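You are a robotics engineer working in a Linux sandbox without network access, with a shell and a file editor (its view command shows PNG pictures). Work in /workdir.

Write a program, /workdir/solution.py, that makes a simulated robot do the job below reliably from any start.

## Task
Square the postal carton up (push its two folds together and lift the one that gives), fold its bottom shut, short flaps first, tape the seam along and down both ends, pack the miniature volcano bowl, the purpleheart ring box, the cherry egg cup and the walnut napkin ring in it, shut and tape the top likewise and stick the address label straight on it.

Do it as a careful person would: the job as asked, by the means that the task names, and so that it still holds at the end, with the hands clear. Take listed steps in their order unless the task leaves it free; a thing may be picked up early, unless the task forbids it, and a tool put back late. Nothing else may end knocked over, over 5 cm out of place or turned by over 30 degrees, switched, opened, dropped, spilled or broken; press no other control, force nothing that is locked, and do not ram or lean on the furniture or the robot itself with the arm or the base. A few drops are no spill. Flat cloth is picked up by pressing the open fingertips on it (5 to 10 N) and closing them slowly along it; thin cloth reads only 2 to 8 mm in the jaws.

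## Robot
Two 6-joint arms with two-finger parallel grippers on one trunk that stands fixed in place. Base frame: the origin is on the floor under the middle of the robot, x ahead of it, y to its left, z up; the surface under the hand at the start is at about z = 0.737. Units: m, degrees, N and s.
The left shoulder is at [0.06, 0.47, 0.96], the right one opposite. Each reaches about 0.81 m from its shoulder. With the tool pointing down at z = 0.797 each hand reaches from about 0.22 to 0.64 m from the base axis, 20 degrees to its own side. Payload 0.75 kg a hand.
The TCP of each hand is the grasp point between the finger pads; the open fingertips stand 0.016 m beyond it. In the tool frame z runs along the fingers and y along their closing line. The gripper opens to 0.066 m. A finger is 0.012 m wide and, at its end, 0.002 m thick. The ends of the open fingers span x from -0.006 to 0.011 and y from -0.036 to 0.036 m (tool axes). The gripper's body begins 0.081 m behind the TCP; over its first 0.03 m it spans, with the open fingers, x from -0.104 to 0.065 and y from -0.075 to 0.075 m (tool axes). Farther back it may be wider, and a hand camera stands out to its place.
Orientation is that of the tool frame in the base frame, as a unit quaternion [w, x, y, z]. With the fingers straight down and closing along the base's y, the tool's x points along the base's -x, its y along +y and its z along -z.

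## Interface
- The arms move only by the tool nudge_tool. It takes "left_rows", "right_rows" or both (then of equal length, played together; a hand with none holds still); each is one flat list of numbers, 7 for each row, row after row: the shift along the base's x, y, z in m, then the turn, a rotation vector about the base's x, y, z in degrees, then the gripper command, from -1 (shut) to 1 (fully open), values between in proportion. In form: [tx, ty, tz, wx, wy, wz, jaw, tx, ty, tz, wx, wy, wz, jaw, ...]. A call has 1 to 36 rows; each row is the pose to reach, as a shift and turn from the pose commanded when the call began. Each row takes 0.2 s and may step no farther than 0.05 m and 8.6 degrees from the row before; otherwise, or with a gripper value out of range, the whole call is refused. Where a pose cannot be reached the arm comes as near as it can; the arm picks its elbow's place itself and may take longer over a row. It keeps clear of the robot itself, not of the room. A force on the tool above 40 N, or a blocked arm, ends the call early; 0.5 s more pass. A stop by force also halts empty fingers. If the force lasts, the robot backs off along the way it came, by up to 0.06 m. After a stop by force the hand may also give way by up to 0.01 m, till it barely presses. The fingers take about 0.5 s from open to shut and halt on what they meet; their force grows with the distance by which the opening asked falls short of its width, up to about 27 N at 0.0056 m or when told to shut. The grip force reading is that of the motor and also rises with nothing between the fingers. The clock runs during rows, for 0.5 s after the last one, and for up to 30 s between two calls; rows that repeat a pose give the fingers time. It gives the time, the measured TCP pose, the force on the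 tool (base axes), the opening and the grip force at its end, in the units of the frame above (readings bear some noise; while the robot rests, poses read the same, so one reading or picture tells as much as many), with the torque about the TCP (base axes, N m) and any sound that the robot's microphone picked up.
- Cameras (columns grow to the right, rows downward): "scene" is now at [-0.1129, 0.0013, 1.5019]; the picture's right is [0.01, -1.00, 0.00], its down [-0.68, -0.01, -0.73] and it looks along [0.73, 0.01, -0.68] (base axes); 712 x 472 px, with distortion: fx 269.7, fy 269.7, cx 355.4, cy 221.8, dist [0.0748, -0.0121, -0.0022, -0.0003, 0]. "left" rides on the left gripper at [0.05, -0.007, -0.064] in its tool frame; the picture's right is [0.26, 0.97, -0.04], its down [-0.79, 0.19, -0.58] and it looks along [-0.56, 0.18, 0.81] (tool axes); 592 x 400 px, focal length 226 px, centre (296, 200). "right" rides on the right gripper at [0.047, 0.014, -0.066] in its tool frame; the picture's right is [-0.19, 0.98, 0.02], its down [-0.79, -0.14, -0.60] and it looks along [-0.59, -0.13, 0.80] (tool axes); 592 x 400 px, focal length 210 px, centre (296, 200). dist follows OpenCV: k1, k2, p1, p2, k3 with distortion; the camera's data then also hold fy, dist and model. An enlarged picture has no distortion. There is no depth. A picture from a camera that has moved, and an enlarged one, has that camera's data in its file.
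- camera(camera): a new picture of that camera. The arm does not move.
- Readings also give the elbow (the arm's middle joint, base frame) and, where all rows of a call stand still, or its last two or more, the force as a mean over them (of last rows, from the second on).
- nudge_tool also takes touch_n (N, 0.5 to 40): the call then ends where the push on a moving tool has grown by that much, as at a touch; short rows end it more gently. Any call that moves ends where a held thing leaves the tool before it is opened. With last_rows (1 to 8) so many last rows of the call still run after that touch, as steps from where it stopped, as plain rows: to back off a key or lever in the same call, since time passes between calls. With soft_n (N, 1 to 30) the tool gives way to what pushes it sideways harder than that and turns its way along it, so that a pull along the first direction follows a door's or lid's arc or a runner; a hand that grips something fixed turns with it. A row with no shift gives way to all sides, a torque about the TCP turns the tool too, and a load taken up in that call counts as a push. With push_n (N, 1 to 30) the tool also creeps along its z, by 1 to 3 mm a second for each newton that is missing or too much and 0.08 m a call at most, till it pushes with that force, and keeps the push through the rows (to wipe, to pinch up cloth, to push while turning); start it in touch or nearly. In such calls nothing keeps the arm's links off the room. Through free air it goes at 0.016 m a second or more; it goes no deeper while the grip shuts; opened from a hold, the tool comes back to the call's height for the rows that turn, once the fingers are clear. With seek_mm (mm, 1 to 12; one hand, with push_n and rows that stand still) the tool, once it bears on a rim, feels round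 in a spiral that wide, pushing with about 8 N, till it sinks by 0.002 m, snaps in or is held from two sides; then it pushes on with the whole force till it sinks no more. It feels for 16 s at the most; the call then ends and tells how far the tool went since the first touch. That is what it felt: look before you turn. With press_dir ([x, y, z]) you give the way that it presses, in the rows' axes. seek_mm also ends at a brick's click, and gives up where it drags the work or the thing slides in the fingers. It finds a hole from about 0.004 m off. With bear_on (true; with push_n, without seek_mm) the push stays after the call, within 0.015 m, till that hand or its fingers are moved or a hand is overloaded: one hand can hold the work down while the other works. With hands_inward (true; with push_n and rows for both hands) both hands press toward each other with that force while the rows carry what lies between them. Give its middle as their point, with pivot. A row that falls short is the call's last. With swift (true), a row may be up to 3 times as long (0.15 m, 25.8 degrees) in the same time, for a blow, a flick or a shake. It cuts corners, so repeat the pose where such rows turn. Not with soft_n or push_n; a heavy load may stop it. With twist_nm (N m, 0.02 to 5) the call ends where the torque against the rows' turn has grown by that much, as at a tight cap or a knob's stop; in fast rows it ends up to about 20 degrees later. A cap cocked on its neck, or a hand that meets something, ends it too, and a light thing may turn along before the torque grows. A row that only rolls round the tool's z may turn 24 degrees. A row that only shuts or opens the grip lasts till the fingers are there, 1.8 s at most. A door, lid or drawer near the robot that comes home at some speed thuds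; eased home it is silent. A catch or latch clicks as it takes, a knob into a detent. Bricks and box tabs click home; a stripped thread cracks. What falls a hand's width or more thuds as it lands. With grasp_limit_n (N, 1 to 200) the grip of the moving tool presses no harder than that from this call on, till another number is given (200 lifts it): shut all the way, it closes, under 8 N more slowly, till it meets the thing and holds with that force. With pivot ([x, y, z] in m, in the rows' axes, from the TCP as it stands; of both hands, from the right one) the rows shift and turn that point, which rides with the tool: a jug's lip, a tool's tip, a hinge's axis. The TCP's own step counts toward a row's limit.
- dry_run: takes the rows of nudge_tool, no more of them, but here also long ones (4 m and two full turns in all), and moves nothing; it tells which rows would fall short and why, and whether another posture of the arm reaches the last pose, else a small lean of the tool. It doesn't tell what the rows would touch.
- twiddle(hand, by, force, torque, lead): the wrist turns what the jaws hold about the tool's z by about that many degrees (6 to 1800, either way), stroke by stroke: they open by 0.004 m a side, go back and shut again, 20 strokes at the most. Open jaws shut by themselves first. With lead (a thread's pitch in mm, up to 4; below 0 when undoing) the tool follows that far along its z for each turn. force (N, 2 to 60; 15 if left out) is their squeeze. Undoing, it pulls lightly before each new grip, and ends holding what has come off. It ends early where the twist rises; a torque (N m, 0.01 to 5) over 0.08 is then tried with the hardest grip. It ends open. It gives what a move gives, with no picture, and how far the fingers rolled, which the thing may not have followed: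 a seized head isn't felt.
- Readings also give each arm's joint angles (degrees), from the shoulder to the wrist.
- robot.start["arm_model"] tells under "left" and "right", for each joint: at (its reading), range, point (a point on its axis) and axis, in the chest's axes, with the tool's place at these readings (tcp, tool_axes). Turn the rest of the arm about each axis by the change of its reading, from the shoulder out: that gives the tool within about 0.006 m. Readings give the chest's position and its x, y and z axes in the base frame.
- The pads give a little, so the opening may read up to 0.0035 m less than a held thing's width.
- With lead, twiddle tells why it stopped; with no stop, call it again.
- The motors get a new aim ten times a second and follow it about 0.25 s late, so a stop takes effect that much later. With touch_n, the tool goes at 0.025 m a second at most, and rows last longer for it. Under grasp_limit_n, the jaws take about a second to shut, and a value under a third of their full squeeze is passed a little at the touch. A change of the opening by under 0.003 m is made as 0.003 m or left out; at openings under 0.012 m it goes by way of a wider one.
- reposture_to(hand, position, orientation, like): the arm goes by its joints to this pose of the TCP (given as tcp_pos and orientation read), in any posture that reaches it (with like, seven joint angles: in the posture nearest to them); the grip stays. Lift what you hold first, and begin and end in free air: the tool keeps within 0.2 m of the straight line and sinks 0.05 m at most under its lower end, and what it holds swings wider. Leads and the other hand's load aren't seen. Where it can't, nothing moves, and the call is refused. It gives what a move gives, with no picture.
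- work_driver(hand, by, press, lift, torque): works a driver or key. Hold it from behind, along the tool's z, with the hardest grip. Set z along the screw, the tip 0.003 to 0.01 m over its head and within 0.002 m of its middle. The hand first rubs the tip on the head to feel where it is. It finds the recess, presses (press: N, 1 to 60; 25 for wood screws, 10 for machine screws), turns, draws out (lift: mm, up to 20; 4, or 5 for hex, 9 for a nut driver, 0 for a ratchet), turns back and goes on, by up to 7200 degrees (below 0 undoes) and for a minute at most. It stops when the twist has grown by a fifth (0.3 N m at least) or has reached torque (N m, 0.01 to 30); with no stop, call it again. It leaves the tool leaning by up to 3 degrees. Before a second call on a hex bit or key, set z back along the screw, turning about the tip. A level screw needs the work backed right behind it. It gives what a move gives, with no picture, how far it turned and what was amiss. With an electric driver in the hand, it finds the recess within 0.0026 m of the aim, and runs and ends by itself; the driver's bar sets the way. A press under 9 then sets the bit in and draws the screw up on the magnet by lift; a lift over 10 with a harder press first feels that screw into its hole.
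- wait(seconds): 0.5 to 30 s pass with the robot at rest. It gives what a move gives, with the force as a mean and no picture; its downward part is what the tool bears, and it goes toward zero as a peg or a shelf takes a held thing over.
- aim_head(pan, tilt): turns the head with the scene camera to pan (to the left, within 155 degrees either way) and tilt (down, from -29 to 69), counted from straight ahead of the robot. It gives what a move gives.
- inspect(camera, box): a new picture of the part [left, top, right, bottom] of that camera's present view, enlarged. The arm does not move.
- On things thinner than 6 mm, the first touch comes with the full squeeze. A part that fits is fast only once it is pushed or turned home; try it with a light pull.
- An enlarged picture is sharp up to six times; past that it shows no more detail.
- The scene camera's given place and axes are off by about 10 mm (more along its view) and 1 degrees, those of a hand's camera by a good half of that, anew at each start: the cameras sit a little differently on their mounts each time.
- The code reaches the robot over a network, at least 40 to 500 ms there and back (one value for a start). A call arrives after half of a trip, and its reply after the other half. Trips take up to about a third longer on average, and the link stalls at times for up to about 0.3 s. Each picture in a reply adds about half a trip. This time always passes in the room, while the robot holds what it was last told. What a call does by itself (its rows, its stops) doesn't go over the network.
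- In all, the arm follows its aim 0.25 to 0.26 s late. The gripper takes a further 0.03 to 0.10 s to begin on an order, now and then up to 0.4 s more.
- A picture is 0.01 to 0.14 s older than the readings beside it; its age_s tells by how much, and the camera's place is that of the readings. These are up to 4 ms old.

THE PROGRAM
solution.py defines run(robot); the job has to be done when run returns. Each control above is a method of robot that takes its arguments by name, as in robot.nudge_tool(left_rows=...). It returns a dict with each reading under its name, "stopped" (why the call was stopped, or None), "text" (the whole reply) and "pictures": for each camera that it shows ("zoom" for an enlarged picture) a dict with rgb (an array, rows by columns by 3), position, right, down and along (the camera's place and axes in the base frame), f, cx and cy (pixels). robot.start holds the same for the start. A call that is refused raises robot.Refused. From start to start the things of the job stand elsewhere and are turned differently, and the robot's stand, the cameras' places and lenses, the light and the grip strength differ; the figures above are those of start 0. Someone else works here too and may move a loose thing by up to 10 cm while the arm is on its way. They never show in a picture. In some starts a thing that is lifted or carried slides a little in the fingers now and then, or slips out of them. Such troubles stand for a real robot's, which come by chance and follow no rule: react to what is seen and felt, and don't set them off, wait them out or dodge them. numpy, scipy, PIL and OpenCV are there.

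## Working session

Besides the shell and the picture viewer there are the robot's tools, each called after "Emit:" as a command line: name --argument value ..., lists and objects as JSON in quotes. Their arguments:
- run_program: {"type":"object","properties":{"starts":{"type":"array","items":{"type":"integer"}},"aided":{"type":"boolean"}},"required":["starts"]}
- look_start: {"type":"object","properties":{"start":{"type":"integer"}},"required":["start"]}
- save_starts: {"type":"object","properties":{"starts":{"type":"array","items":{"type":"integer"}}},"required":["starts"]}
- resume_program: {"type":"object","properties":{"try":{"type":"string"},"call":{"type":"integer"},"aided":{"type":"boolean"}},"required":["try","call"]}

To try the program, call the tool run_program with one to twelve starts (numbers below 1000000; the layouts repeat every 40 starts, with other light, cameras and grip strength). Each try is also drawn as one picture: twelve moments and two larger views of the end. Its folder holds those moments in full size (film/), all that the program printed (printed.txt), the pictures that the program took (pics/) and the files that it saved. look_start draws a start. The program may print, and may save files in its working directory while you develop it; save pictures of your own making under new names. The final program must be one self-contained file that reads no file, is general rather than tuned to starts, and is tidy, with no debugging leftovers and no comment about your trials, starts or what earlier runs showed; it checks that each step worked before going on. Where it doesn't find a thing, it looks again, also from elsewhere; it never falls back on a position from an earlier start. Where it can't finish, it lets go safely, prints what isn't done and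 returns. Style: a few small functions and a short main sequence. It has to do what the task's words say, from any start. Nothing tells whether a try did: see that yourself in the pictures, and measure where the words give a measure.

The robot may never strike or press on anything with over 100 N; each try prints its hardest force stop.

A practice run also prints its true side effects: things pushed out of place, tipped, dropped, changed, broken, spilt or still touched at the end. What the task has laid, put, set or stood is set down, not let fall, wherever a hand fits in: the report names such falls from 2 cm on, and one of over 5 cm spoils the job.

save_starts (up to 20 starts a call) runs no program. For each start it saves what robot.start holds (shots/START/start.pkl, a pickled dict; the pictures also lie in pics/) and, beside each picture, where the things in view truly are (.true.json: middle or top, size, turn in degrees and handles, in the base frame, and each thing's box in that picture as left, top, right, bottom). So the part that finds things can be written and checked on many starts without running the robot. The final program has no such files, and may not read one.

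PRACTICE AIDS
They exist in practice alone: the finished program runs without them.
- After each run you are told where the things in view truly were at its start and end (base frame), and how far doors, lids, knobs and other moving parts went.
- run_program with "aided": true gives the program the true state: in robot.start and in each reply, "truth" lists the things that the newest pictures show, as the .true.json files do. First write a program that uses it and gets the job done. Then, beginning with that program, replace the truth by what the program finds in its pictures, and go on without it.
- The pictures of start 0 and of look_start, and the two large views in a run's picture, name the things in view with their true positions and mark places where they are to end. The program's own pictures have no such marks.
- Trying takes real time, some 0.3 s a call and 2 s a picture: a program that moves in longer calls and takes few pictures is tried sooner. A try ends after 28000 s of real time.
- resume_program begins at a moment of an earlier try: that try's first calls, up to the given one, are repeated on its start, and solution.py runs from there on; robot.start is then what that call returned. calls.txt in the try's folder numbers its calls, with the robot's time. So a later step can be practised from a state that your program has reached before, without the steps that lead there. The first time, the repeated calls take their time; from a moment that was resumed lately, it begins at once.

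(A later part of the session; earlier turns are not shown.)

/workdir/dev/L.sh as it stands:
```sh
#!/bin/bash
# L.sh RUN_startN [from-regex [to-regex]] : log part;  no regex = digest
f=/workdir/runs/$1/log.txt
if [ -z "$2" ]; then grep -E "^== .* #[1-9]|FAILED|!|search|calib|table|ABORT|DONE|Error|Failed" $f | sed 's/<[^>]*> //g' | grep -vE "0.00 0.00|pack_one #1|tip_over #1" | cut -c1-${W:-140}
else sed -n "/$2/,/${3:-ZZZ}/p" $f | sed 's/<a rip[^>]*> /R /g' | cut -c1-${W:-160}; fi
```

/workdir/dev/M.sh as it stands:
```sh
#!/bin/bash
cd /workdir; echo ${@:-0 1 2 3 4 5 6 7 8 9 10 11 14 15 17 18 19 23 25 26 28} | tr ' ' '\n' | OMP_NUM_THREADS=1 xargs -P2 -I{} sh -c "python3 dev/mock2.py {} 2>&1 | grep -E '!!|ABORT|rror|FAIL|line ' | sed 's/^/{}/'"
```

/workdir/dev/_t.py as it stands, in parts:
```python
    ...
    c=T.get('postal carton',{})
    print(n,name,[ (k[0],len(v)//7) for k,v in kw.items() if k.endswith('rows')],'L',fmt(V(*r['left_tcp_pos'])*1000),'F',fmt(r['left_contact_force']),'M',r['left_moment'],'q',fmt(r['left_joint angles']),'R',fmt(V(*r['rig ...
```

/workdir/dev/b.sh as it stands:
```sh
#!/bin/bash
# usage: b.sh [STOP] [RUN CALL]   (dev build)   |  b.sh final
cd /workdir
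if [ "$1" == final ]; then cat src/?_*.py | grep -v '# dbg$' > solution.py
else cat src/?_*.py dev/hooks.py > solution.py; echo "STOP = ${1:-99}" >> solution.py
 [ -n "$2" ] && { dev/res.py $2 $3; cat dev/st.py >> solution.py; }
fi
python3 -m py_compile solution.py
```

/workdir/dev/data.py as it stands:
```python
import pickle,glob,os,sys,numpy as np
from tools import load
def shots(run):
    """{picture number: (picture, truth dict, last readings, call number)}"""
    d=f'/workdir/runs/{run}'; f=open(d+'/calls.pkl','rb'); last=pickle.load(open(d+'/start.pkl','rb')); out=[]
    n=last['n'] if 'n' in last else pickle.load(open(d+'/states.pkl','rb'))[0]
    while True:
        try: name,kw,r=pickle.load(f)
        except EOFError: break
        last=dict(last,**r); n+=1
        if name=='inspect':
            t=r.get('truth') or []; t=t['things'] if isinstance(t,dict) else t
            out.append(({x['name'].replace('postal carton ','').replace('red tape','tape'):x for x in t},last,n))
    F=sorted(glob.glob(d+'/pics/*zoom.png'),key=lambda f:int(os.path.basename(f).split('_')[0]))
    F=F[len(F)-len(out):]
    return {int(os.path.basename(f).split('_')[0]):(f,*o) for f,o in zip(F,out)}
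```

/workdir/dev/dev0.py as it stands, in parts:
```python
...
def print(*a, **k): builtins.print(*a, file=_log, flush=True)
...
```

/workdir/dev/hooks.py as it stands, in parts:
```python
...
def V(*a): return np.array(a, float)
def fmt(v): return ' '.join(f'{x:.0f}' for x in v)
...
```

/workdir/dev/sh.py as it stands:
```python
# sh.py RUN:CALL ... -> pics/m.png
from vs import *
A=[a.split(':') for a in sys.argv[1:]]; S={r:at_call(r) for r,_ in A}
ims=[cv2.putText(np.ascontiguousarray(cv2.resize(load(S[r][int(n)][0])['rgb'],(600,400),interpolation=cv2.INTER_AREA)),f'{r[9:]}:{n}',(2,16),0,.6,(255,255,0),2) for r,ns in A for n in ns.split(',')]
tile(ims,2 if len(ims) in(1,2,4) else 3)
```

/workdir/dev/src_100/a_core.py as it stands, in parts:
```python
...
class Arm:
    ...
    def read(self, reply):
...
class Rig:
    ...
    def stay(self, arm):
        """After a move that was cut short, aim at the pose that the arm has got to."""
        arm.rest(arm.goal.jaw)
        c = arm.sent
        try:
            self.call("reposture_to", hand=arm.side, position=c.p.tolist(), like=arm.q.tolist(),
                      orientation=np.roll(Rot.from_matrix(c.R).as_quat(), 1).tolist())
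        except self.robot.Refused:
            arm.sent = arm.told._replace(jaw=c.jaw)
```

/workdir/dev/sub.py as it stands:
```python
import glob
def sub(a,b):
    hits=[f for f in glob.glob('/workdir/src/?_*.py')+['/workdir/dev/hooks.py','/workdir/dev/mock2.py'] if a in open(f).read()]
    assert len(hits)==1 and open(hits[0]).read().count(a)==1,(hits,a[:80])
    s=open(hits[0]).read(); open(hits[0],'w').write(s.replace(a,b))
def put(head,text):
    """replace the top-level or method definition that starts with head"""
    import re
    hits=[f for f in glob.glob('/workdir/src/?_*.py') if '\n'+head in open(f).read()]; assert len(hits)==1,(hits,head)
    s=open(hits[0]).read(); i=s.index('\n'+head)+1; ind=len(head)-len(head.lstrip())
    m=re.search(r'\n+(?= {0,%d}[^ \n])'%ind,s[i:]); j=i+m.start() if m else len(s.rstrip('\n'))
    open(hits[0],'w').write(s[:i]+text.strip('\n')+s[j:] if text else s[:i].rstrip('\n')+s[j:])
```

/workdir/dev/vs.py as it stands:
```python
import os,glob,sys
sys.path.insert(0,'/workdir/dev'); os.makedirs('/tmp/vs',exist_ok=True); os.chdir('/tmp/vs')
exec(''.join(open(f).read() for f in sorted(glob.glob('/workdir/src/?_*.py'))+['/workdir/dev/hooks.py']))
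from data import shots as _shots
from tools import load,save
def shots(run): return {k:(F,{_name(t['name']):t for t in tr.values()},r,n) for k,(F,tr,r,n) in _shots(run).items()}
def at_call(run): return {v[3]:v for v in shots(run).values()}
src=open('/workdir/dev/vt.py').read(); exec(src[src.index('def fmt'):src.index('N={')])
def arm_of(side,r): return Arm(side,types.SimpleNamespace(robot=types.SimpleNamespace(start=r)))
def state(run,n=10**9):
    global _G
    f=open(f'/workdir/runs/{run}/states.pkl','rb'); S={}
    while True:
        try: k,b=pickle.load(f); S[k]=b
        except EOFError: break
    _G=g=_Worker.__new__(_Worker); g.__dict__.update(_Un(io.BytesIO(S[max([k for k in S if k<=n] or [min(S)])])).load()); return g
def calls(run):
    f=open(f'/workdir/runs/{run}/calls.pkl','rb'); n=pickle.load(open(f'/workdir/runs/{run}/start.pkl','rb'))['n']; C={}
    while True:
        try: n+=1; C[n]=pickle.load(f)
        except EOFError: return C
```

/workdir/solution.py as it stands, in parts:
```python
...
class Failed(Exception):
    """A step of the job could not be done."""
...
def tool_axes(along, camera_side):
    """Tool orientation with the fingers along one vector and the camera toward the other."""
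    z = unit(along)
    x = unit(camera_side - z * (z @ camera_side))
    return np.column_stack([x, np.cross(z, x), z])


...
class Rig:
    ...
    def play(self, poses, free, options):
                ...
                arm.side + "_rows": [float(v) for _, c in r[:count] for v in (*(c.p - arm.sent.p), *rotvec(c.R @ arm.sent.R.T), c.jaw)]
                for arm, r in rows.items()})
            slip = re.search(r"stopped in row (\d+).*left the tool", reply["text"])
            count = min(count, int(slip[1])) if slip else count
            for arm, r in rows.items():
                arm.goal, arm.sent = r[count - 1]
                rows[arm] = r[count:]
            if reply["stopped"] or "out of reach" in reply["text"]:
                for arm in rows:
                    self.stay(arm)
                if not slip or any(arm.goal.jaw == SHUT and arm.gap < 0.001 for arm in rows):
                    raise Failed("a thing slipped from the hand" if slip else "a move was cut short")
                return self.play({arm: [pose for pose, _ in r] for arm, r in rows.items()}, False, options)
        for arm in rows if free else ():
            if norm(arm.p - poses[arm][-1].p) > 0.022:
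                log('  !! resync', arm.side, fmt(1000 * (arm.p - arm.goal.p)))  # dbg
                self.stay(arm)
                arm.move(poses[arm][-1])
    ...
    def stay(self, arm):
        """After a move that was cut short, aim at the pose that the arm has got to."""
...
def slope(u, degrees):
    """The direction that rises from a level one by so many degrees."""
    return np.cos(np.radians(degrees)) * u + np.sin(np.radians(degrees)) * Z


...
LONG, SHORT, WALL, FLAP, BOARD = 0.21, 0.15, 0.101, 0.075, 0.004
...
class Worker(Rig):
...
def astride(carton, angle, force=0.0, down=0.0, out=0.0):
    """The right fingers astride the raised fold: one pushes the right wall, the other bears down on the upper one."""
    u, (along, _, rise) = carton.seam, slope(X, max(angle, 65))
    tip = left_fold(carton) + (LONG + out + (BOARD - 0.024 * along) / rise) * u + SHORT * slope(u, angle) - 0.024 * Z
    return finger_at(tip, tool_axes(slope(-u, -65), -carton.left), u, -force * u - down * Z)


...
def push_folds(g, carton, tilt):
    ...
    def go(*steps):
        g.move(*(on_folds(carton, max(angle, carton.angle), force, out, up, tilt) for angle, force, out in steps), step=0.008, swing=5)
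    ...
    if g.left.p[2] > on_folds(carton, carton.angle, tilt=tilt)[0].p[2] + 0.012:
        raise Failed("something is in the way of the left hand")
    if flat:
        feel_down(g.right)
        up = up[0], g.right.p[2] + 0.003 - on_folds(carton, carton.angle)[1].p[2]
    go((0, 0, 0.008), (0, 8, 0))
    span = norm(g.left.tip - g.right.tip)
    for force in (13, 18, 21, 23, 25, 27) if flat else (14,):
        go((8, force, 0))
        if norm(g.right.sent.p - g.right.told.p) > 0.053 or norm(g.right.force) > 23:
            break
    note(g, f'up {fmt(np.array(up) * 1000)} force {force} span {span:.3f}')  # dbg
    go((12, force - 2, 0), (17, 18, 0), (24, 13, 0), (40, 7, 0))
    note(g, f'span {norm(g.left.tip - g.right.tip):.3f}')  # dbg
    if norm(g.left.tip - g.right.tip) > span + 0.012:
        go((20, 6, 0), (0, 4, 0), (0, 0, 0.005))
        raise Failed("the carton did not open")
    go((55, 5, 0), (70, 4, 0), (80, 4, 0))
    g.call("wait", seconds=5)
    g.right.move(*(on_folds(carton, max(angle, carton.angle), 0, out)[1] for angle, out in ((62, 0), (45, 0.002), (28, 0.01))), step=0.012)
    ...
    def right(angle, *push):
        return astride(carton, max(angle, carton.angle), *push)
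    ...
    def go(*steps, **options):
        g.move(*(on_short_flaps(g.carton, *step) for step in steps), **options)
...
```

```bash
cd /workdir && cat src/i_job.py
```

```text
def lift_clear(arm, height):
    """Draw a hand back and take it up; by the shoulder alone where that is out of reach."""
    way = [above(shifted(arm.goal, -0.035 * arm.R[:, 2]), up) for up in (0.005, height - 0.02)]
    arm.move(*way if ease(arm, way) > -0.5 else [arm.pose(arm.q - 15 * np.eye(7)[1])._replace(jaw=arm.goal.jaw)], step=0.015)


def let_go(g):
    """Put down what the hands hold and take them clear."""
    trouble = Failed, g.robot.Refused
    if g.right.tool.weight and g.right.gap > 0.012:
        with suppress(*trouble):
            lift_clear(g.right, np.clip(1.1 - g.right.p[2], 0.09, 0.14))
        with suppress(*trouble):
            put_gun(g)
    for arm in g.arms:
        arm.tool = FINGERS
        with suppress(*trouble):
            g.call("wait", seconds=1)
            if arm.goal.jaw == SHUT and arm.gap > 0.001:
                feel_down(arm, 0.25)
            arm.move(Pose(arm.p, arm.R, min(OPEN, (arm.gap + 0.012) / 0.033 - 1)), hold=2, grasp_limit_n=200)
            lift_clear(arm, np.clip(1 - arm.p[2], 0.04, 0.2))


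def until(g, step, done):
    """Take a step, and again as long as a look shows that it is not done."""
    reason = "it did not work"
    for g.attempt in range(6):
        g.hoped = []
        begin(g, step)  # dbg
        try:
            centre_box(g)
            step(g)
        except (Failed, g.robot.Refused) as trouble:
            reason = trouble
            note(g, f'FAILED {trouble} @{traceback.extract_tb(trouble.__traceback__)[1].lineno}')  # dbg
            let_go(g)
        see_carton(g, *g.hoped, g.carton)
        with suppress(Failed):
            if done(g):
                return
    raise Failed(reason)


def shutting(end):
    return [(f"folding the short {end} flaps", fold_short_flaps, lambda g: min(g.carton.flaps[1::2]) > 82 - 5 * g.attempt),
            (f"folding the long {end} flaps", fold_long_flaps, lambda g: min(g.carton.flaps[::2]) > 35),
            (f"taping the {end}", tape, taped)]


JOB = [("squaring the carton up", square_up, lambda g: g.carton.angle > 75),
       ("standing it on end", stand, lambda g: g.carton.upright),
       *shutting("bottom"),
       ("turning it over", tip_over, lambda g: g.carton.upright and g.carton.base),
       ("spreading the top flaps", spread_flaps, lambda g: max(g.carton.flaps[::2]) < 15 * g.attempt - 6),
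       *((f"packing thing {k}", pack_one, lambda g, k=k: len(unpacked(g)) <= 4 - k) for k in (1, 2, 3, 4)),
       *shutting("top"),
       ("laying the label on", lay_label, lambda g: see_label(g)[0] > 0.3),
       ("pressing it on straight", press_label, labelled),
       ("putting the tape gun back", tidy_up, lambda g: not g.gun_out)]


def run(robot):
    g, to_do = Worker(robot), list(JOB)
    try:
        survey(g)
        while to_do:
            until(g, *to_do[0][1:])
            del to_do[0]
        print("The carton is packed, taped and labelled.")
    except (Failed, robot.Refused) as trouble:
        let_go(g)
        print(f"Stopped, as {trouble}. Not done: " + "; ".join(name for name, _, _ in to_do))
```

```bash
cd /workdir/dev && cat > t_x.py <<'E'
from vs import *
C=calls('101_start109')
print(type(C[346]), len(C[346]))
for n in list(range(345,358))+[363,365]:
    c=C[n]
    name,args,rep=c if len(c)==3 else (c[0],c[1],c[-1])
    print(n,name,{k:(len(v)//7 if k.endswith('rows') else v if k in('hand','position') else '') for k,v in args.items()})
    print('   ',rep['text'][:330].replace('\n',' | '))
    print('   ',rep.get('left_tcp_pos'),rep.get('right_tcp_pos'))
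E
OMP_NUM_THREADS=1 python3 t_x.py
```

```text
<class 'tuple'> 3
345 inspect {'camera': '', 'box': ''}
    3.33 times; it has an f, cx and cy of its own
    None None
346 nudge_tool {'left_rows': 6, 'right_rows': 6}
    clock: 575.8 | left_tcp_pos: [0.3372, 0.0268, 0.7609] | left_orientation: [0.298, 0.582, 0.709, -0.263] | left_contact_force: [-4.3, 5.0, 0.6] | left_moment: [-0.02, -0.03, 0.01] | left_finger_gap: 0.066 | left_grip_force: 0.0 | left_joint angles: [49.6, 39.5, 0.0, 109.3, 115.5, 24.8, -138.1] | left_elbow: [0.2131, 0.2898, 1.154] | right_tcp_pos:
    [0.3372, 0.0268, 0.7609] [0.3867, -0.2094, 0.8858]
347 reposture_to {'hand': 'left', 'position': [0.3427894592653108, 0.023288040159539142, 0.7729129481541426], 'like': '', 'orientation': ''}
    clock: 576.7 | left_tcp_pos: [0.3381, 0.0278, 0.7598] | left_orientation: [0.298, 0.583, 0.71, -0.26] | left_contact_force: [0.4, -0.6, -1.1] | left_moment: [0.06, 0.0, -0.11] | left_finger_gap: 0.066 | left_grip_force: 0.0 | left_joint angles: [49.7, 39.5, 0.0, 109.2, 115.2, 24.3, -138.0] | left_elbow: [0.2131, 0.2898, 1.154] | right_tcp_pos: [0
    [0.3381, 0.0278, 0.7598] [0.3865, -0.2097, 0.8856]
348 reposture_to {'hand': 'right', 'position': [0.3806521128099805, -0.20387427457125928, 0.8875483171523917], 'like': '', 'orientation': ''}
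    clock: 577.5 | left_tcp_pos: [0.3382, 0.028, 0.7596] | left_orientation: [0.298, 0.583, 0.71, -0.26] | left_contact_force: [1.6, -0.5, -3.3] | left_moment: [0.02, -0.06, -0.11] | left_finger_gap: 0.066 | left_grip_force: 0.1 | left_joint angles: [49.7, 39.5, 0.0, 109.2, 115.3, 24.3, -138.1] | left_elbow: [0.2131, 0.2898, 1.154] | right_tcp_pos: [
    [0.3382, 0.028, 0.7596] [0.3854, -0.2105, 0.8843]
349 inspect {'camera': '', 'box': ''}
    3.33 times; it has an f, cx and cy of its own
    None None
350 wait {'seconds': ''}
    clock: 579.3 | left_tcp_pos: [0.3387, 0.0286, 0.7593] | left_orientation: [0.298, 0.583, 0.71, -0.259] | left_contact_force: [1.0, -0.6, -3.4] | left_mean force: [1.42, -0.22, -3.16] | left_moment: [0.03, -0.02, -0.11] | left_finger_gap: 0.066 | left_grip_force: 0.2 | left_joint angles: [49.6, 39.5, 0.0, 109.3, 115.3, 24.2, -138.1] | left_elbow: 
    [0.3387, 0.0286, 0.7593] [0.385, -0.2102, 0.8841]
351 nudge_tool {'grasp_limit_n': '', 'left_rows': 3}
    clock: 580.5 | left_tcp_pos: [0.3402, 0.03, 0.7588] | left_orientation: [0.299, 0.585, 0.71, -0.255] | left_contact_force: [-0.7, 1.2, 0.0] | left_mean force: [-0.46, 0.43, -0.01] | left_moment: [-0.03, -0.01, -0.11] | left_finger_gap: 0.066 | left_grip_force: 0.0 | left_joint angles: [49.5, 39.5, 0.0, 109.3, 115.6, 23.8, -138.8] | left_elbow: [0
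    [0.3402, 0.03, 0.7588] [0.3843, -0.2096, 0.8838]
352 nudge_tool {'left_rows': 15}
    clock: 583.6 | left_tcp_pos: [0.3257, 0.0773, 0.8303] | left_orientation: [0.216, 0.592, 0.74, -0.235] | left_contact_force: [0.6, 1.3, -1.6] | left_moment: [0.0, -0.08, -0.11] | left_finger_gap: 0.066 | left_grip_force: 0.0 | left_joint angles: [46.6, 23.3, 0.0, 114.6, 63.8, 25.3, -86.0] | left_elbow: [0.1791, 0.3439, 1.2122] | right_tcp_pos: [0
    [0.3257, 0.0773, 0.8303] [0.3971, -0.2225, 0.8889]
353 reposture_to {'hand': 'left', 'position': [0.33050561728841804, 0.07460044916952129, 0.8412109645988174], 'like': '', 'orientation': ''}
    clock: 584.4 | left_tcp_pos: [0.3258, 0.0773, 0.8301] | left_orientation: [0.216, 0.591, 0.741, -0.234] | left_contact_force: [1.2, -0.3, -2.3] | left_moment: [0.01, -0.05, 0.02] | left_finger_gap: 0.066 | left_grip_force: 0.2 | left_joint angles: [46.6, 23.3, 0.0, 114.6, 64.0, 25.2, -86.0] | left_elbow: [0.1791, 0.3439, 1.2122] | right_tcp_pos: 
    [0.3258, 0.0773, 0.8301] [0.3973, -0.2226, 0.889]
354 wait {'seconds': ''}
    clock: 586.0 | left_tcp_pos: [0.3258, 0.0773, 0.8301] | left_orientation: [0.216, 0.591, 0.741, -0.234] | left_contact_force: [1.1, -0.8, -1.6] | left_mean force: [0.52, -0.4, -2.06] | left_moment: [0.01, -0.09, 0.01] | left_finger_gap: 0.066 | left_grip_force: 0.0 | left_joint angles: [46.6, 23.3, 0.0, 114.6, 64.0, 25.2, -86.0] | left_elbow: [0.
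    [0.3258, 0.0773, 0.8301] [0.3973, -0.2226, 0.889]
355 nudge_tool {'grasp_limit_n': '', 'right_rows': 3}
    clock: 587.3 | left_tcp_pos: [0.3258, 0.0773, 0.8301] | left_orientation: [0.216, 0.591, 0.741, -0.234] | left_contact_force: [1.0, -0.6, -1.8] | left_mean force: [1.11, -1.41, -0.89] | left_moment: [0.03, -0.04, -0.06] | left_finger_gap: 0.066 | left_grip_force: 0.0 | left_joint angles: [46.6, 23.3, 0.0, 114.6, 64.0, 25.2, -86.0] | left_elbow: [
    [0.3258, 0.0773, 0.8301] [0.4084, -0.2364, 0.8918]
356 nudge_tool {'right_rows': 9}
    clock: 589.7 | left_tcp_pos: [0.3258, 0.0773, 0.8301] | left_orientation: [0.216, 0.591, 0.741, -0.234] | left_contact_force: [1.1, -2.2, -1.4] | left_moment: [0.05, 0.0, -0.07] | left_finger_gap: 0.066 | left_grip_force: 0.2 | left_joint angles: [46.6, 23.3, 0.0, 114.6, 64.0, 25.2, -86.0] | left_elbow: [0.1791, 0.3439, 1.2122] | right_tcp_pos: [
    [0.3258, 0.0773, 0.8301] [0.409, -0.2519, 1.0036]
357 nudge_tool {'left_rows': 19, 'right_rows': 19}
    clock: 594.1 | left_tcp_pos: [0.2949, 0.4492, 1.0314] | left_orientation: [-0.016, -0.026, 0.999, 0.009] | left_contact_force: [3.7, -0.6, 1.0] | left_moment: [-0.02, -0.04, -0.02] | left_finger_gap: 0.066 | left_grip_force: 0.1 | left_joint angles: [5.8, -21.7, 0.0, 117.4, -0.8, 86.3, 8.8] | left_elbow: [0.0052, 0.476, 1.2609] | right_tcp_pos: [
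    [0.2949, 0.4492, 1.0314] [0.4142, -0.4646, 1.1203]
363 nudge_tool {'left_rows': 16, 'right_rows': 16}
    clock: 603.8 | left_tcp_pos: [0.348, 0.0082, 0.9189] | left_orientation: [0.066, 0.748, 0.653, -0.096] | left_contact_force: [-5.4, 6.5, -1.8] | left_moment: [0.06, -0.03, 0.05] | left_finger_gap: 0.0199 | left_grip_force: 0.0 | left_joint angles: [54.3, 34.6, 0.0, 66.8, 10.9, 70.2, -46.5] | left_elbow: [0.188, 0.2919, 1.1729] | right_tcp_pos: [0
    [0.348, 0.0082, 0.9189] [0.4208, -0.1884, 0.9221]
365 nudge_tool {'left_rows': 2, 'right_rows': 2}
    clock: 605.4 | left_tcp_pos: [0.3498, 0.0093, 0.857] | left_orientation: [0.063, 0.747, 0.655, -0.092] | left_contact_force: [0.9, -1.4, 1.8] | left_moment: [0.05, -0.01, 0.0] | left_finger_gap: 0.0199 | left_grip_force: 0.0 | left_joint angles: [54.3, 38.6, 0.0, 71.9, 11.0, 61.6, -47.9] | left_elbow: [0.197, 0.28, 1.157] | right_tcp_pos: [0.4192
    [0.3498, 0.0093, 0.857] [0.4192, -0.187, 0.8605]
```

```bash
cd /workdir/dev && cat > t_x.py <<'E'
from vs import *
for run,ns in (('101_start100',(199,201,260,262)),('101_start89',(220,222)),('100_start42',(225,227)),('101_start96',(188,190))):
    A=at_call(run)
    for n in ns:
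        F,T,r,_=A[n]
        t=T['carton']
        print(run,n,{k:v for k,v in t.items() if k not in('name','box')})
E
OMP_NUM_THREADS=1 python3 t_x.py | cut -c1-900; OMP_NUM_THREADS=1 python3 sh.py 101_start100:199,201 100_start42:225,227
```

```text
Traceback (most recent call last):
  File "/workdir/dev/t_x.py", line 6, in <module>
    t=T['carton']
      ~^^^^^^^^^^
KeyError: 'carton'
```

View /workdir/pics/m.png

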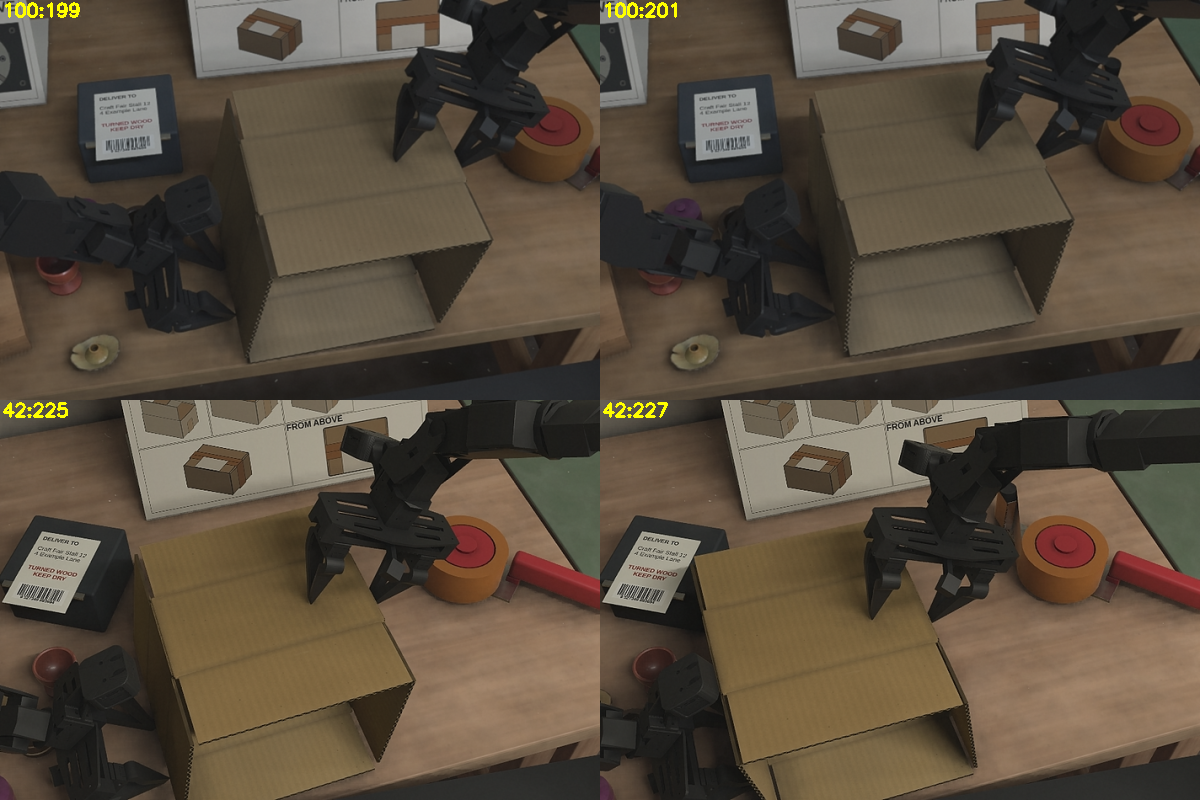

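```bash
cd /workdir/dev && grep -n "def note" -A32 hooks.py | cut -c1-240
```

```text
64:def note(g, text, key='carton'):
65-    if not NOTES: return log(f'  {g.n} {text}')
66-    P = {'carton': V(.41, -.13, .84), 'label': g.left.tip}.get(key)
67-    if P is None: P = min((a.tip for a in g.arms), key=lambda p: p[2])
68-    g.look(P, .22 if key in ('carton', 'tape gun') else .12); s = ''
69-    if key == 'carton':
70-        tc = true_carton(g)
71-        if tc: s = f"{fmt(V(*tc[1]['centre']) * 1000)} yaw {tc[1]['yaw']:.0f} tilt {tc[1]['tilt']} a {tc[2]:.0f} {tc[3]}"
72-    elif key in g.truth and g.truth[key]['n'] == g.n:
73-        t = g.truth[key]; s = f"{fmt(V(*t['centre']) * 1000)} yaw {t.get('yaw', 0):.0f} tilt {t.get('tilt')} z {fmt((V(*t['foot_top_z']) - g.table) * 1000)} tip {fmt((P - g.table * Z) * 1000)}"
74-    log(f'  {g.n} {text}:', s, *(f"| {a.side[0]} {fmt((a.p - a.goal.p) * 1000)} F {fmt(a.force)} g {a.gap * 1000:.0f}" for a, p in zip(g.arms, PARK) if norm(a.p - p.p) > .05))
75-def gun_true(g, guess):
76-    t = g.truth['tape gun']; c = V(*t['centre']); h = V(*t['handles'][0]) - c
77-    def res(w):
78-        R = Rot.from_rotvec(w).as_matrix() @ guess
79-        return np.r_[(R @ V(-.093, -.018, 0) - h) / .0006, (np.degrees(np.arccos(np.clip(R[2, 2], -1, 1))) - t['tilt']) / .4, (np.abs(R[2]) @ V(.307, .125, .058) - np.diff(t['foot_top_z'])) / .001, np.cross(R[:,1],g.right.R[:,1]) * 40]
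80-    return c, Rot.from_rotvec(min((least_squares(res, g.right.R[:,1]*k + 1e-3) for k in (-.7,0,.7)),key=lambda r:r.cost).x).as_matrix() @ guess
81:def note_gun(t, match, first):
82-    g = t.g; gun = t.gun(t.error); r = gun.p + gun.R @ ROLLER; B = axes(-g.carton.seam); s = f'  {g.n} {match:.2f}'
83-    if first: s += f' held {fmt((r - t.arm.p) @ t.arm.R * 1000)} rot {fmt(t.error[3:])}'
84-    if g.truth.get('tape gun', {}).get('n') == g.n:
85-        c, G = gun_true(g, g.right.R @ HELD.R); true = c + G @ (ROLLER - .029 * Z); tc = true_carton(g); s += f' e {fmt((r - true) @ B * 1000)}'
86-        F = [v['centre'] for k, v in g.truth.items() if k.endswith('flap') and k.split()[0] in ('front', 'back') and v['centre'][2] > g.carton.lid[2] - .02 and v['n'] == g.n]
87-        if len(F) == 2 and not first:
88-            lid = np.mean(F, 0) + .002 * Z; Bt = axes(-heading((tc[1]['yaw'] + 90) % 180 - 90)) if tc else B
89-            s += f' box {fmt((g.carton.lid - lid) @ B * 1000)} TRUE {fmt((true - lid) @ Bt * 1000)}'
90-    log(s, end='\n' if first else ' ')
91-def begin(g, step):
92-    log(f'== {g.k} {step.__name__} #{g.attempt} call {g.n} t {g.clock:.0f} cpu {time.process_time():.0f}')
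93-    if g.attempt >= MAXTRY and step in (tape, square_up): raise RuntimeError('maxtry')
94-    b = io.BytesIO(); _Pk(b).dump({k: v for k, v in g.__dict__.items() if k not in ('robot', 'truth')})
95-    pickle.dump((g.n, b.getvalue()), _states); _states.flush()
96-def run(robot):
97-    g = Worker(robot)
98-    try:
99-        if not STATE:
100-            survey(g); g.k = 0
101-            if 'postal carton' in g.truth: log('table e', round(1000 * (g.table - g.truth['postal carton']['foot_top_z'][0]), 1))
102-        for g.k in range(g.k, min(STOP, len(JOB))): until(g, *JOB[g.k][1:])
103-        g.k += 1; begin(g, run); log('DONE')
104-    except Exception:
105-        log('ABORT', traceback.format_exc()[-350:]); let_go(g)
```

```bash
cd /workdir/dev && cat > t_x.py <<'E'
from vs import *
for run,ns in (('101_start100',(197,199,201,262)),('101_start89',(222,)),('100_start42',(225,227))):
    A=at_call(run); g=state(run,200)
    for n in ns:
        F,T,r,_=A[n]
        print(run,n)
        for k,t in T.items():
            if 'carton' in k or 'wall' in k: print('   ',k,fmt((V(*t['centre'])-g.table*Z)*1000),'tilt',t.get('tilt'),'z',fmt((V(*t['foot_top_z'])-g.table)*1000))
        for s in ('left','right'):
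            a=getattr(g,s); a.read(r)
            for y in (-.034,.034):
                print('     ',s,[fmt((a.p+a.R@V(x,y,.016)-g.table*Z)*1000) for x in (-.003,.009)],'z',fmt(a.R[:,2]*100),'x',fmt(a.R[:,0]*100))
E
OMP_NUM_THREADS=1 python3 t_x.py | cut -c1-200; grep -n "def finger_at" -A8 ../src/*.py
```

```text
101_start100 197
    postal carton 398 -146 3 tilt 1 z -1 7
../src/b_plan.py:76:def finger_at(point, R, side, push=NO_PUSH, gap=0.066):
../src/b_plan.py-77-    """The pose that puts the tip of one open finger, that toward a side, at a point."""
../src/b_plan.py-78-    return tip_at(point - gap / 2 * R[:, 1] * np.sign(R[:, 1] @ side), R, gap / 0.033 - 1, push)
../src/b_plan.py-79-
../src/b_plan.py-80-
../src/b_plan.py-81-def gap(a, b):
../src/b_plan.py-82-    """The level gap from the outline of one block to another block."""
../src/b_plan.py-83-    edge = np.linspace(-1, 1, 13)
../src/b_plan.py-84-    outline = np.array([(*p, 0) for t in edge for s in (-1, 1) for p in ((t, s), (s, t))]) * [*a.half, 0]Traceback (most recent call last):
  File "/workdir/dev/t_x.py", line 8, in <module>
    if 'carton' in k or 'wall' in k: print('   ',k,fmt((V(*t['centre'])-g.table*Z)*1000),'tilt',t.get('tilt'),'z',fmt((V(*t['foot_top_z'])-g.table)*1000))
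                                                                                                                          ~^^^^^^^^^^^^^^
KeyError: 'foot_top_z'
```

```bash
cd /workdir/dev && sed -i "s/fmt((V(\*t\['foot_top_z'\])-g.table)\*1000)/fmt((V(*t.get('foot_top_z',[g.table]))-g.table)*1000)/" t_x.py && OMP_NUM_THREADS=1 python3 t_x.py | cut -c1-200
```

```text
101_start100 197
    postal carton 398 -146 3 tilt 1 z -1 7
    left wall 397 -106 45 tilt None z 0
    back wall 399 -277 79 tilt None z 0
      left ['332 -43 7', '331 -35 -2'] z 2 -70 -72 x -2 72 -70
      left ['400 -41 7', '399 -33 -2'] z 2 -70 -72 x -2 72 -70
      right ['398 -400 115', '386 -400 115'] z -1 43 -90 x -100 -2 0
      right ['397 -339 144', '385 -339 144'] z -1 43 -90 x -100 -2 0
101_start100 199
    postal carton 401 -147 8 tilt 1 z 5 11
    left wall 398 -54 83 tilt None z 0
    right wall 405 -268 84 tilt None z 0
    back wall 402 -176 159 tilt None z 0
      left ['332 -43 6', '331 -35 -2'] z 2 -70 -72 x -2 72 -70
      left ['400 -41 7', '399 -33 -2'] z 2 -70 -72 x -2 72 -70
      right ['401 -284 132', '389 -284 132'] z 0 44 -90 x -100 -1 -1
      right ['400 -222 162', '388 -223 162'] z 0 44 -90 x -100 -1 -1
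101_start100 201
    postal carton 402 -145 8 tilt 6 z 1 15
    left wall 405 -45 84 tilt None z 0
    right wall 415 -259 83 tilt None z 0
    back wall 418 -159 160 tilt None z 0
      left ['332 -42 7', '332 -34 -2'] z 2 -78 -62 x -2 62 -78
      left ['400 -40 7', '400 -32 -2'] z 2 -78 -62 x -2 62 -78
      right ['416 -269 133', '404 -268 133'] z 4 43 -90 x -100 4 -2
      right ['417 -208 163', '405 -207 162'] z 4 43 -90 x -100 4 -2
101_start100 262
    postal carton 398 -96 6 tilt 3 z -1 12
    left wall 404 11 85 tilt None z 0
    right wall 399 -203 80 tilt None z 0
    back wall 405 -96 159 tilt None z 0
      left ['333 12 7', '334 20 -3'] z -3 -78 -63 x 3 63 -78
      left ['401 9 7', '402 17 -2'] z -3 -78 -63 x 3 63 -78
      right ['397 -208 131', '385 -207 131'] z 4 43 -90 x -100 8 -1
      right ['401 -147 160', '389 -146 160'] z 4 43 -90 x -100 8 -1
101_start89 222
    postal carton 367 -74 7 tilt 6 z -1 16
    right wall 371 -190 84 tilt None z 0
    left wall 379 24 82 tilt None z 0
    back wall 383 -92 159 tilt None z 0
      left ['312 37 6', '312 44 -3'] z -2 -78 -63 x 2 63 -78
      left ['380 35 6', '380 42 -3'] z -2 -78 -63 x 2 63 -78
      right ['386 -197 135', '374 -196 135'] z 6 43 -90 x -99 10 -2
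      right ['391 -136 164', '379 -135 164'] z 6 43 -90 x -99 10 -2
100_start42 225
    postal carton 355 -56 6 tilt 1 z 3 10
    left wall 343 38 82 tilt None z 0
    right wall 374 -173 82 tilt None z 0
    back wall 362 -79 158 tilt None z 0
      left ['277 40 4', '276 49 -5'] z 8 -69 -72 x -8 71 -70
      left ['345 48 4', '344 57 -5'] z 8 -69 -72 x -8 71 -70
      right ['378 -189 132', '366 -190 131'] z -3 44 -90 x -99 -10 -1
      right ['372 -128 161', '360 -129 161'] z -3 44 -90 x -99 -10 -1
100_start42 227
    postal carton 355 -55 3 tilt 2 z -2 8
    left wall 339 63 82 tilt None z 0
    right wall 368 -149 76 tilt None z 0
    back wall 352 -31 154 tilt None z 0
      left ['277 42 4', '277 49 -5'] z 9 -78 -62 x -7 62 -78
      left ['345 49 5', '344 57 -5'] z 9 -78 -62 x -7 62 -78
      right ['370 -149 127', '358 -150 127'] z -5 42 -91 x -99 -11 1
      right ['363 -87 155', '351 -89 155'] z -5 42 -91 x -99 -11 1
```

```bash
cd /workdir/dev && cat > t_x.py <<'E'
from sub import *
sub("(BOARD - 0.024 * along) / rise) * u + SHORT * slope(u, angle) - 0.024 * Z","(BOARD - 0.014 * along) / rise) * u + SHORT * slope(u, angle) - 0.014 * Z")
sub("tool_axes(slope(-u, -65), -carton.left)","tool_axes(slope(-u, -74), -carton.left)")
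sub("""                for arm in rows:
                    self.stay(arm)""","""                for arm in rows if slip else self.arms:
                    self.stay(arm)""")
sub("""        go((8, force, 0))
""","""        go((8, force, 0))
        if norm(g.left.tip - g.right.tip) < span - 0.025:
            raise Failed("the fingers slipped off the folds")
""")
E
python3 t_x.py; cd ..; grep -n "suppress\|except " src/*.py | cut -c1-160; dev/b.sh 1; echo "MAXTRY = 3" >> solution.py; dev/M.sh 2>&1 | tail -15
```

```text
src/a_core.py:4:from contextlib import suppress
src/a_core.py:240:        except self.robot.Refused:
src/i_job.py:13:        with suppress(*trouble):
src/i_job.py:15:        with suppress(*trouble):
src/i_job.py:19:        with suppress(*trouble):
src/i_job.py:36:        except (Failed, g.robot.Refused) as trouble:
src/i_job.py:41:        with suppress(Failed):
src/i_job.py:73:    except (Failed, robot.Refused) as trouble:
10  !! near right carton 3 pack_one:923/put_in:904/pick:812
15  !! near left label feeder -3 tip_over:1243/carry_box:1211
15  !! near left screw rack 0 tip_over:1243/carry_box:1213
15  !! near left screw rack 4 pack_one:927/shift_item:869/pick:813
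26  !! near left label feeder 4 1/make_room:1082/shift_item:869/pick:812
26  !! near left label feeder -5 1/make_room:1082/shift_item:869/pick:813
28  !! near left label feeder -1 pack_one:927/shift_item:869/pick:813
28  !! near left label feeder -1 pack_one:927/shift_item:869/pick:817
28  !! near left label feeder -1 pack_one:927/shift_item:869/pick:820
```

```bash
cd /workdir && grep -n "== " runs/101_start100/log.txt | cut -c1-80; W=200 dev/L.sh 101_start100 480 560 | head -60; cat src/e_items.py
```

```text
18:== 0 square_up #0 call 128 t 200 cpu 23
42:== 0 square_up #1 call 211 t 379 cpu 50
58:== 1 stand #0 call 270 t 513 cpu 60
65:== 2 fold_short_flaps #0 call 286 t 552 cpu 67
68:== 3 fold_long_flaps #0 call 295 t 584 cpu 69
71:== 4 tape #0 call 304 t 614 cpu 71
103:== 5 tip_over #0 call 395 t 779 cpu 84
108:== 5 tip_over #1 call 404 t 801 cpu 86
113:== 6 spread_flaps #0 call 413 t 825 cpu 88
116:== 7 pack_one #0 call 421 t 848 cpu 90
125:== 8 pack_one #0 call 446 t 896 cpu 94
133:== 8 pack_one #1 call 470 t 938 cpu 100
141:== 9 pack_one #0 call 494 t 994 cpu 103
149:== 9 pack_one #1 call 517 t 1032 cpu 108
157:== 10 pack_one #0 call 538 t 1076 cpu 110
163:== 10 pack_one #1 call 549 t 1092 cpu 115
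169:== 10 pack_one #2 call 560 t 1108 cpu 119
175:== 10 pack_one #3 call 571 t 1124 cpu 123
181:== 10 pack_one #4 call 582 t 1141 cpu 127
187:== 10 pack_one #5 call 593 t 1157 cpu 131


SLOTS = {BOWL: (-0.047, 0.032), CASE: (0.018, 0.034), CUP: (-0.01, -0.024), RING: (0.05, -0.034)}
PACKING_LEAN, PACKING_YAW, PADS = -24, 65, np.array([0.003, 0, -0.009])


def grips(item, lean, height=0.42):
    """Poses in which the middles of the open pads stand on either side of an item."""
    yaws = range(0, 360, 15) if item.half[0] < 0.002 else (-15, 0, 15, 165, 180, 195)
    point = item.centre + (item.top - item.centre[2] - 0.008) * height * Z
    hands = [turn(Z, bearing(item.along) + yaw) @ turn(Y, lean) @ DOWN for yaw in yaws]
    return [tip_at(point - R @ PADS * (1, 1, 0), R, OPEN) for R in hands]


def check_grip(arm, name, width):
    if arm.gap < width:
        raise Failed(f"the {name} is not in the hand")


def pick(g, arm, name, grip):
    arm.swing(above(grip))
    g.approach(name, **{arm.side: above(grip, 0.042)})
    arm.move(grip, step=0.012)
    if arm.force[2] > 12:
        arm.move(above(grip))
        raise Failed(f"the fingers came down on the {name}")
    arm.move(grip._replace(jaw=SHUT), hold=3, grasp_limit_n=15)
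    note(g, 'grip', name)  # dbg
    check_grip(arm, name, 0.025)
    arm.move(above(arm.goal), step=0.018)
    check_grip(arm, name, 0.025)


def put(arm, name, pose, height):
    """Set an item down, open the fingers just clear of it and go up."""
    arm.swing(above(pose, height)._replace(jaw=SHUT))
    arm.move(above(pose, 0.4 * height)._replace(jaw=SHUT), step=0.02, free=True)
    arm.move(pose._replace(jaw=SHUT), step=0.01)
    note(arm.rig, 'put', name)  # dbg
    check_grip(arm, name, 0.025)
    arm.move(pose._replace(jaw=min(OPEN, (arm.gap + 0.012) / 0.033 - 1)), hold=3, grasp_limit_n=200)
    arm.move(above(arm.goal, height), step=0.018)


def free_spots(g, thing, solids):
    """Spots on the table, each with a mark that is 0 if it looks bare but for a thing and has room around it, and less otherwise."""
    spots = np.array(list(product(np.arange(0.28, 0.52, 0.01), np.arange(-0.04, 0.35, 0.01), [g.table])))
    shot, disc = g.look(spots, 0.05), np.array([r * heading(a) for r in (0.012, 0.024) for a in range(0, 360, 15)])
    shot.blank(thing.parts)
    spots = spots[spots[:, 0] > np.polyval(g.edge, spots[:, 1]) + 0.045]
    edges = sample(norm(cv2.GaussianBlur(shot.edges, (0, 0), 4), axis=-1), shot.pixel(spots[:, None] + disc)).max(1)
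    room = np.min([distance(spots, solid._replace(top=9)) for solid in solids], 0)
    return zip(np.minimum(0, (room - 0.045) / 0.02) + np.minimum(0, 0.15 - edges) * 3, spots)


def shift_item(g, name, worth, better=lambda item: True):
    """Take an item to the better spot that is worth most, if there is one, turned as the right hand needs it for packing."""
    thing, solids = g.things[name], g.solids(name)
    item = thing.solid
    places = [(mark, item._replace(centre=spot, along=heading(PACKING_YAW))) for mark, spot in free_spots(g, thing, solids) if mark > -0.8]
    spots = sorted((mark + worth(there), *there.centre) for mark, there in places if better(there))[-12:]
    if not spots:
        log('  !! no better spot', name)  # dbg
        return

    def room(arm, pose):
        return min(ease(arm, [pose, above(pose)], solids), 0.7) - pose.R[2, 2] / 2

    def ways(arm, lean):
        first, grip = best_of((room(arm, grip) - higher, grip) for higher, more in product((0, 0.25), (-5, 0, 5))
                              for grip in grips(item, lean + more, 0.42 + higher))
        for (mark, *spot), yaw in product(spots, range(-120, 121, 20)):
            place, askew = moved(grip, turn(Z, yaw), item.centre, np.array(spot)), abs(item.along @ heading(PACKING_YAW + 90 - yaw))
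            yield first + room(arm, place) + mark - abs(yaw) / 1500 - 80 * item.half[0] * askew, (arm, grip, place, spot, yaw)
    arm, grip, place, spot, yaw = best_of(way for arm in g.arms for lean in range(-60, 46, 15) for way in ways(arm, lean))[1]
    log('  shift', name, arm.side, fmt(item.centre * 1000), '->', fmt(np.array(spot) * 1000), yaw, fmt([s[0] * 100 for s in spots]), 'ease', fmt([100 * ease(arm, [p, above(p)], solids) for p in (grip, place)]), f'{grip.R[2, 2]:.2f}')  # dbg
    if room(arm, grip) < -0.3:
        raise Failed(f"the {name} is out of reach")
    pick(g, arm, name, grip)
    put(arm, name, place, 0.08)
    g.things[name] = thing._replace(place=(*spot[:2], thing.place[2] + yaw, *thing.place[3:]))
    g.swing(*PARK)
    g.see(name)


def packing_grip(g, item, solids):
    """How easily the right hand takes an item, leaning as it must in the box, and its grip for that."""
    def mark(pose):
        easy = min(ease(g.right, [pose, above(pose)], solids), 0.8)
        return easy - abs(g.right.angles(pose)[6]) / 1000 if easy > 0 else easy
    return best_of((mark(pose), pose) for pose in grips(item, PACKING_LEAN))


def box_walls(box):
    """The walls and the flaps of the upright box, as blocks."""
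    sides = zip((box.left, box.seam, -box.left, -box.seam), box.flaps, 2 * ((SHORT, LONG), (LONG, SHORT)))
    points = [(box.lid + (span + BOARD) / 2 * out + r * slope(out, 90 + fold), out, length)
              for out, fold, (span, length) in sides for r in np.linspace(0, FLAP, 4)]
    return [Solid(point, out, (0, length / 2), BOARD / 2, point[2] + BOARD) for point, out, length in points]


def put_in(g, name, grip):
    """Lower an item to its own place on the floor of the box. The tall ones stand where the short flaps do not sweep."""
    box, walls = g.carton, box_walls(g.carton)
    spots = {other: [*box.centre[:2], g.table] + axes(box.seam) @ (*slot, 2 * BOARD + 0.002) for other, slot in SLOTS.items()}
    packed = [bounds(placed(rigid_shape(other), Pose(spots[other], LYING)), 0) for other in ITEMS if other not in g.things]

    def room(pose):
        return min(0.012, margin(g.right.angles(pose)) / 500, *(clearance(above(pose, z), walls) for z in (0, 0.03, 0.06, 0.1)))
    place = max((moved(grip._replace(jaw=0.7), turn(Z, box.yaw + np.copysign(yaw, SLOTS[name][1])) @ turn(Y, PACKING_LEAN) @ DOWN @ grip.R.T,
                       g.things[name].solid.centre, spots[name]) for yaw in range(33, 148, 3)),
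                key=lambda pose: room(pose) + 0.4 * min(0.004, clearance(pose, packed)))
    log('  in', name, round(1000 * room(place)), round(1000 * clearance(place, packed)), round(bearing(-place.R[:, 0]) - box.yaw))  # dbg
    pick(g, g.right, name, grip)
    try:
        put(g.right, name, place, 0.195)
    finally:
        if np.all(np.abs((g.right.tip - box.centre) @ axes(box.seam))[:2] < (LONG / 2, SHORT / 2)):
            del g.things[name]


def unpacked(g):
    return [name for name in ITEMS if name in g.things]


def pack_one(g):
    """Pack an item that the right hand can take; if there is none, bring one within its reach."""
    items = {name: g.see(name).solid for name in unpacked(g)}
    options = {name: packing_grip(g, item, g.solids(name)) for name, item in items.items()}
    name = max(items, key=lambda name: options[name][0])
    log('  pack', name, fmt([100 * o[0] for o in options.values()]))  # dbg
    if options[name][0] > 0.2 - 0.1 * g.attempt:
        return put_in(g, name, options[name][1])
    name = max(items, key=lambda name: max(ease(g.left, [grip], g.solids(name)) for grip in grips(items[name], 0)) / 10
               - norm(items[name].centre[:2] - (0.3, 0.12)))
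    solids = g.solids(name)
    shift_item(g, name, lambda item: packing_grip(g, item._replace(half=(0.003, 0)), solids)[0] - item.centre[0])
```

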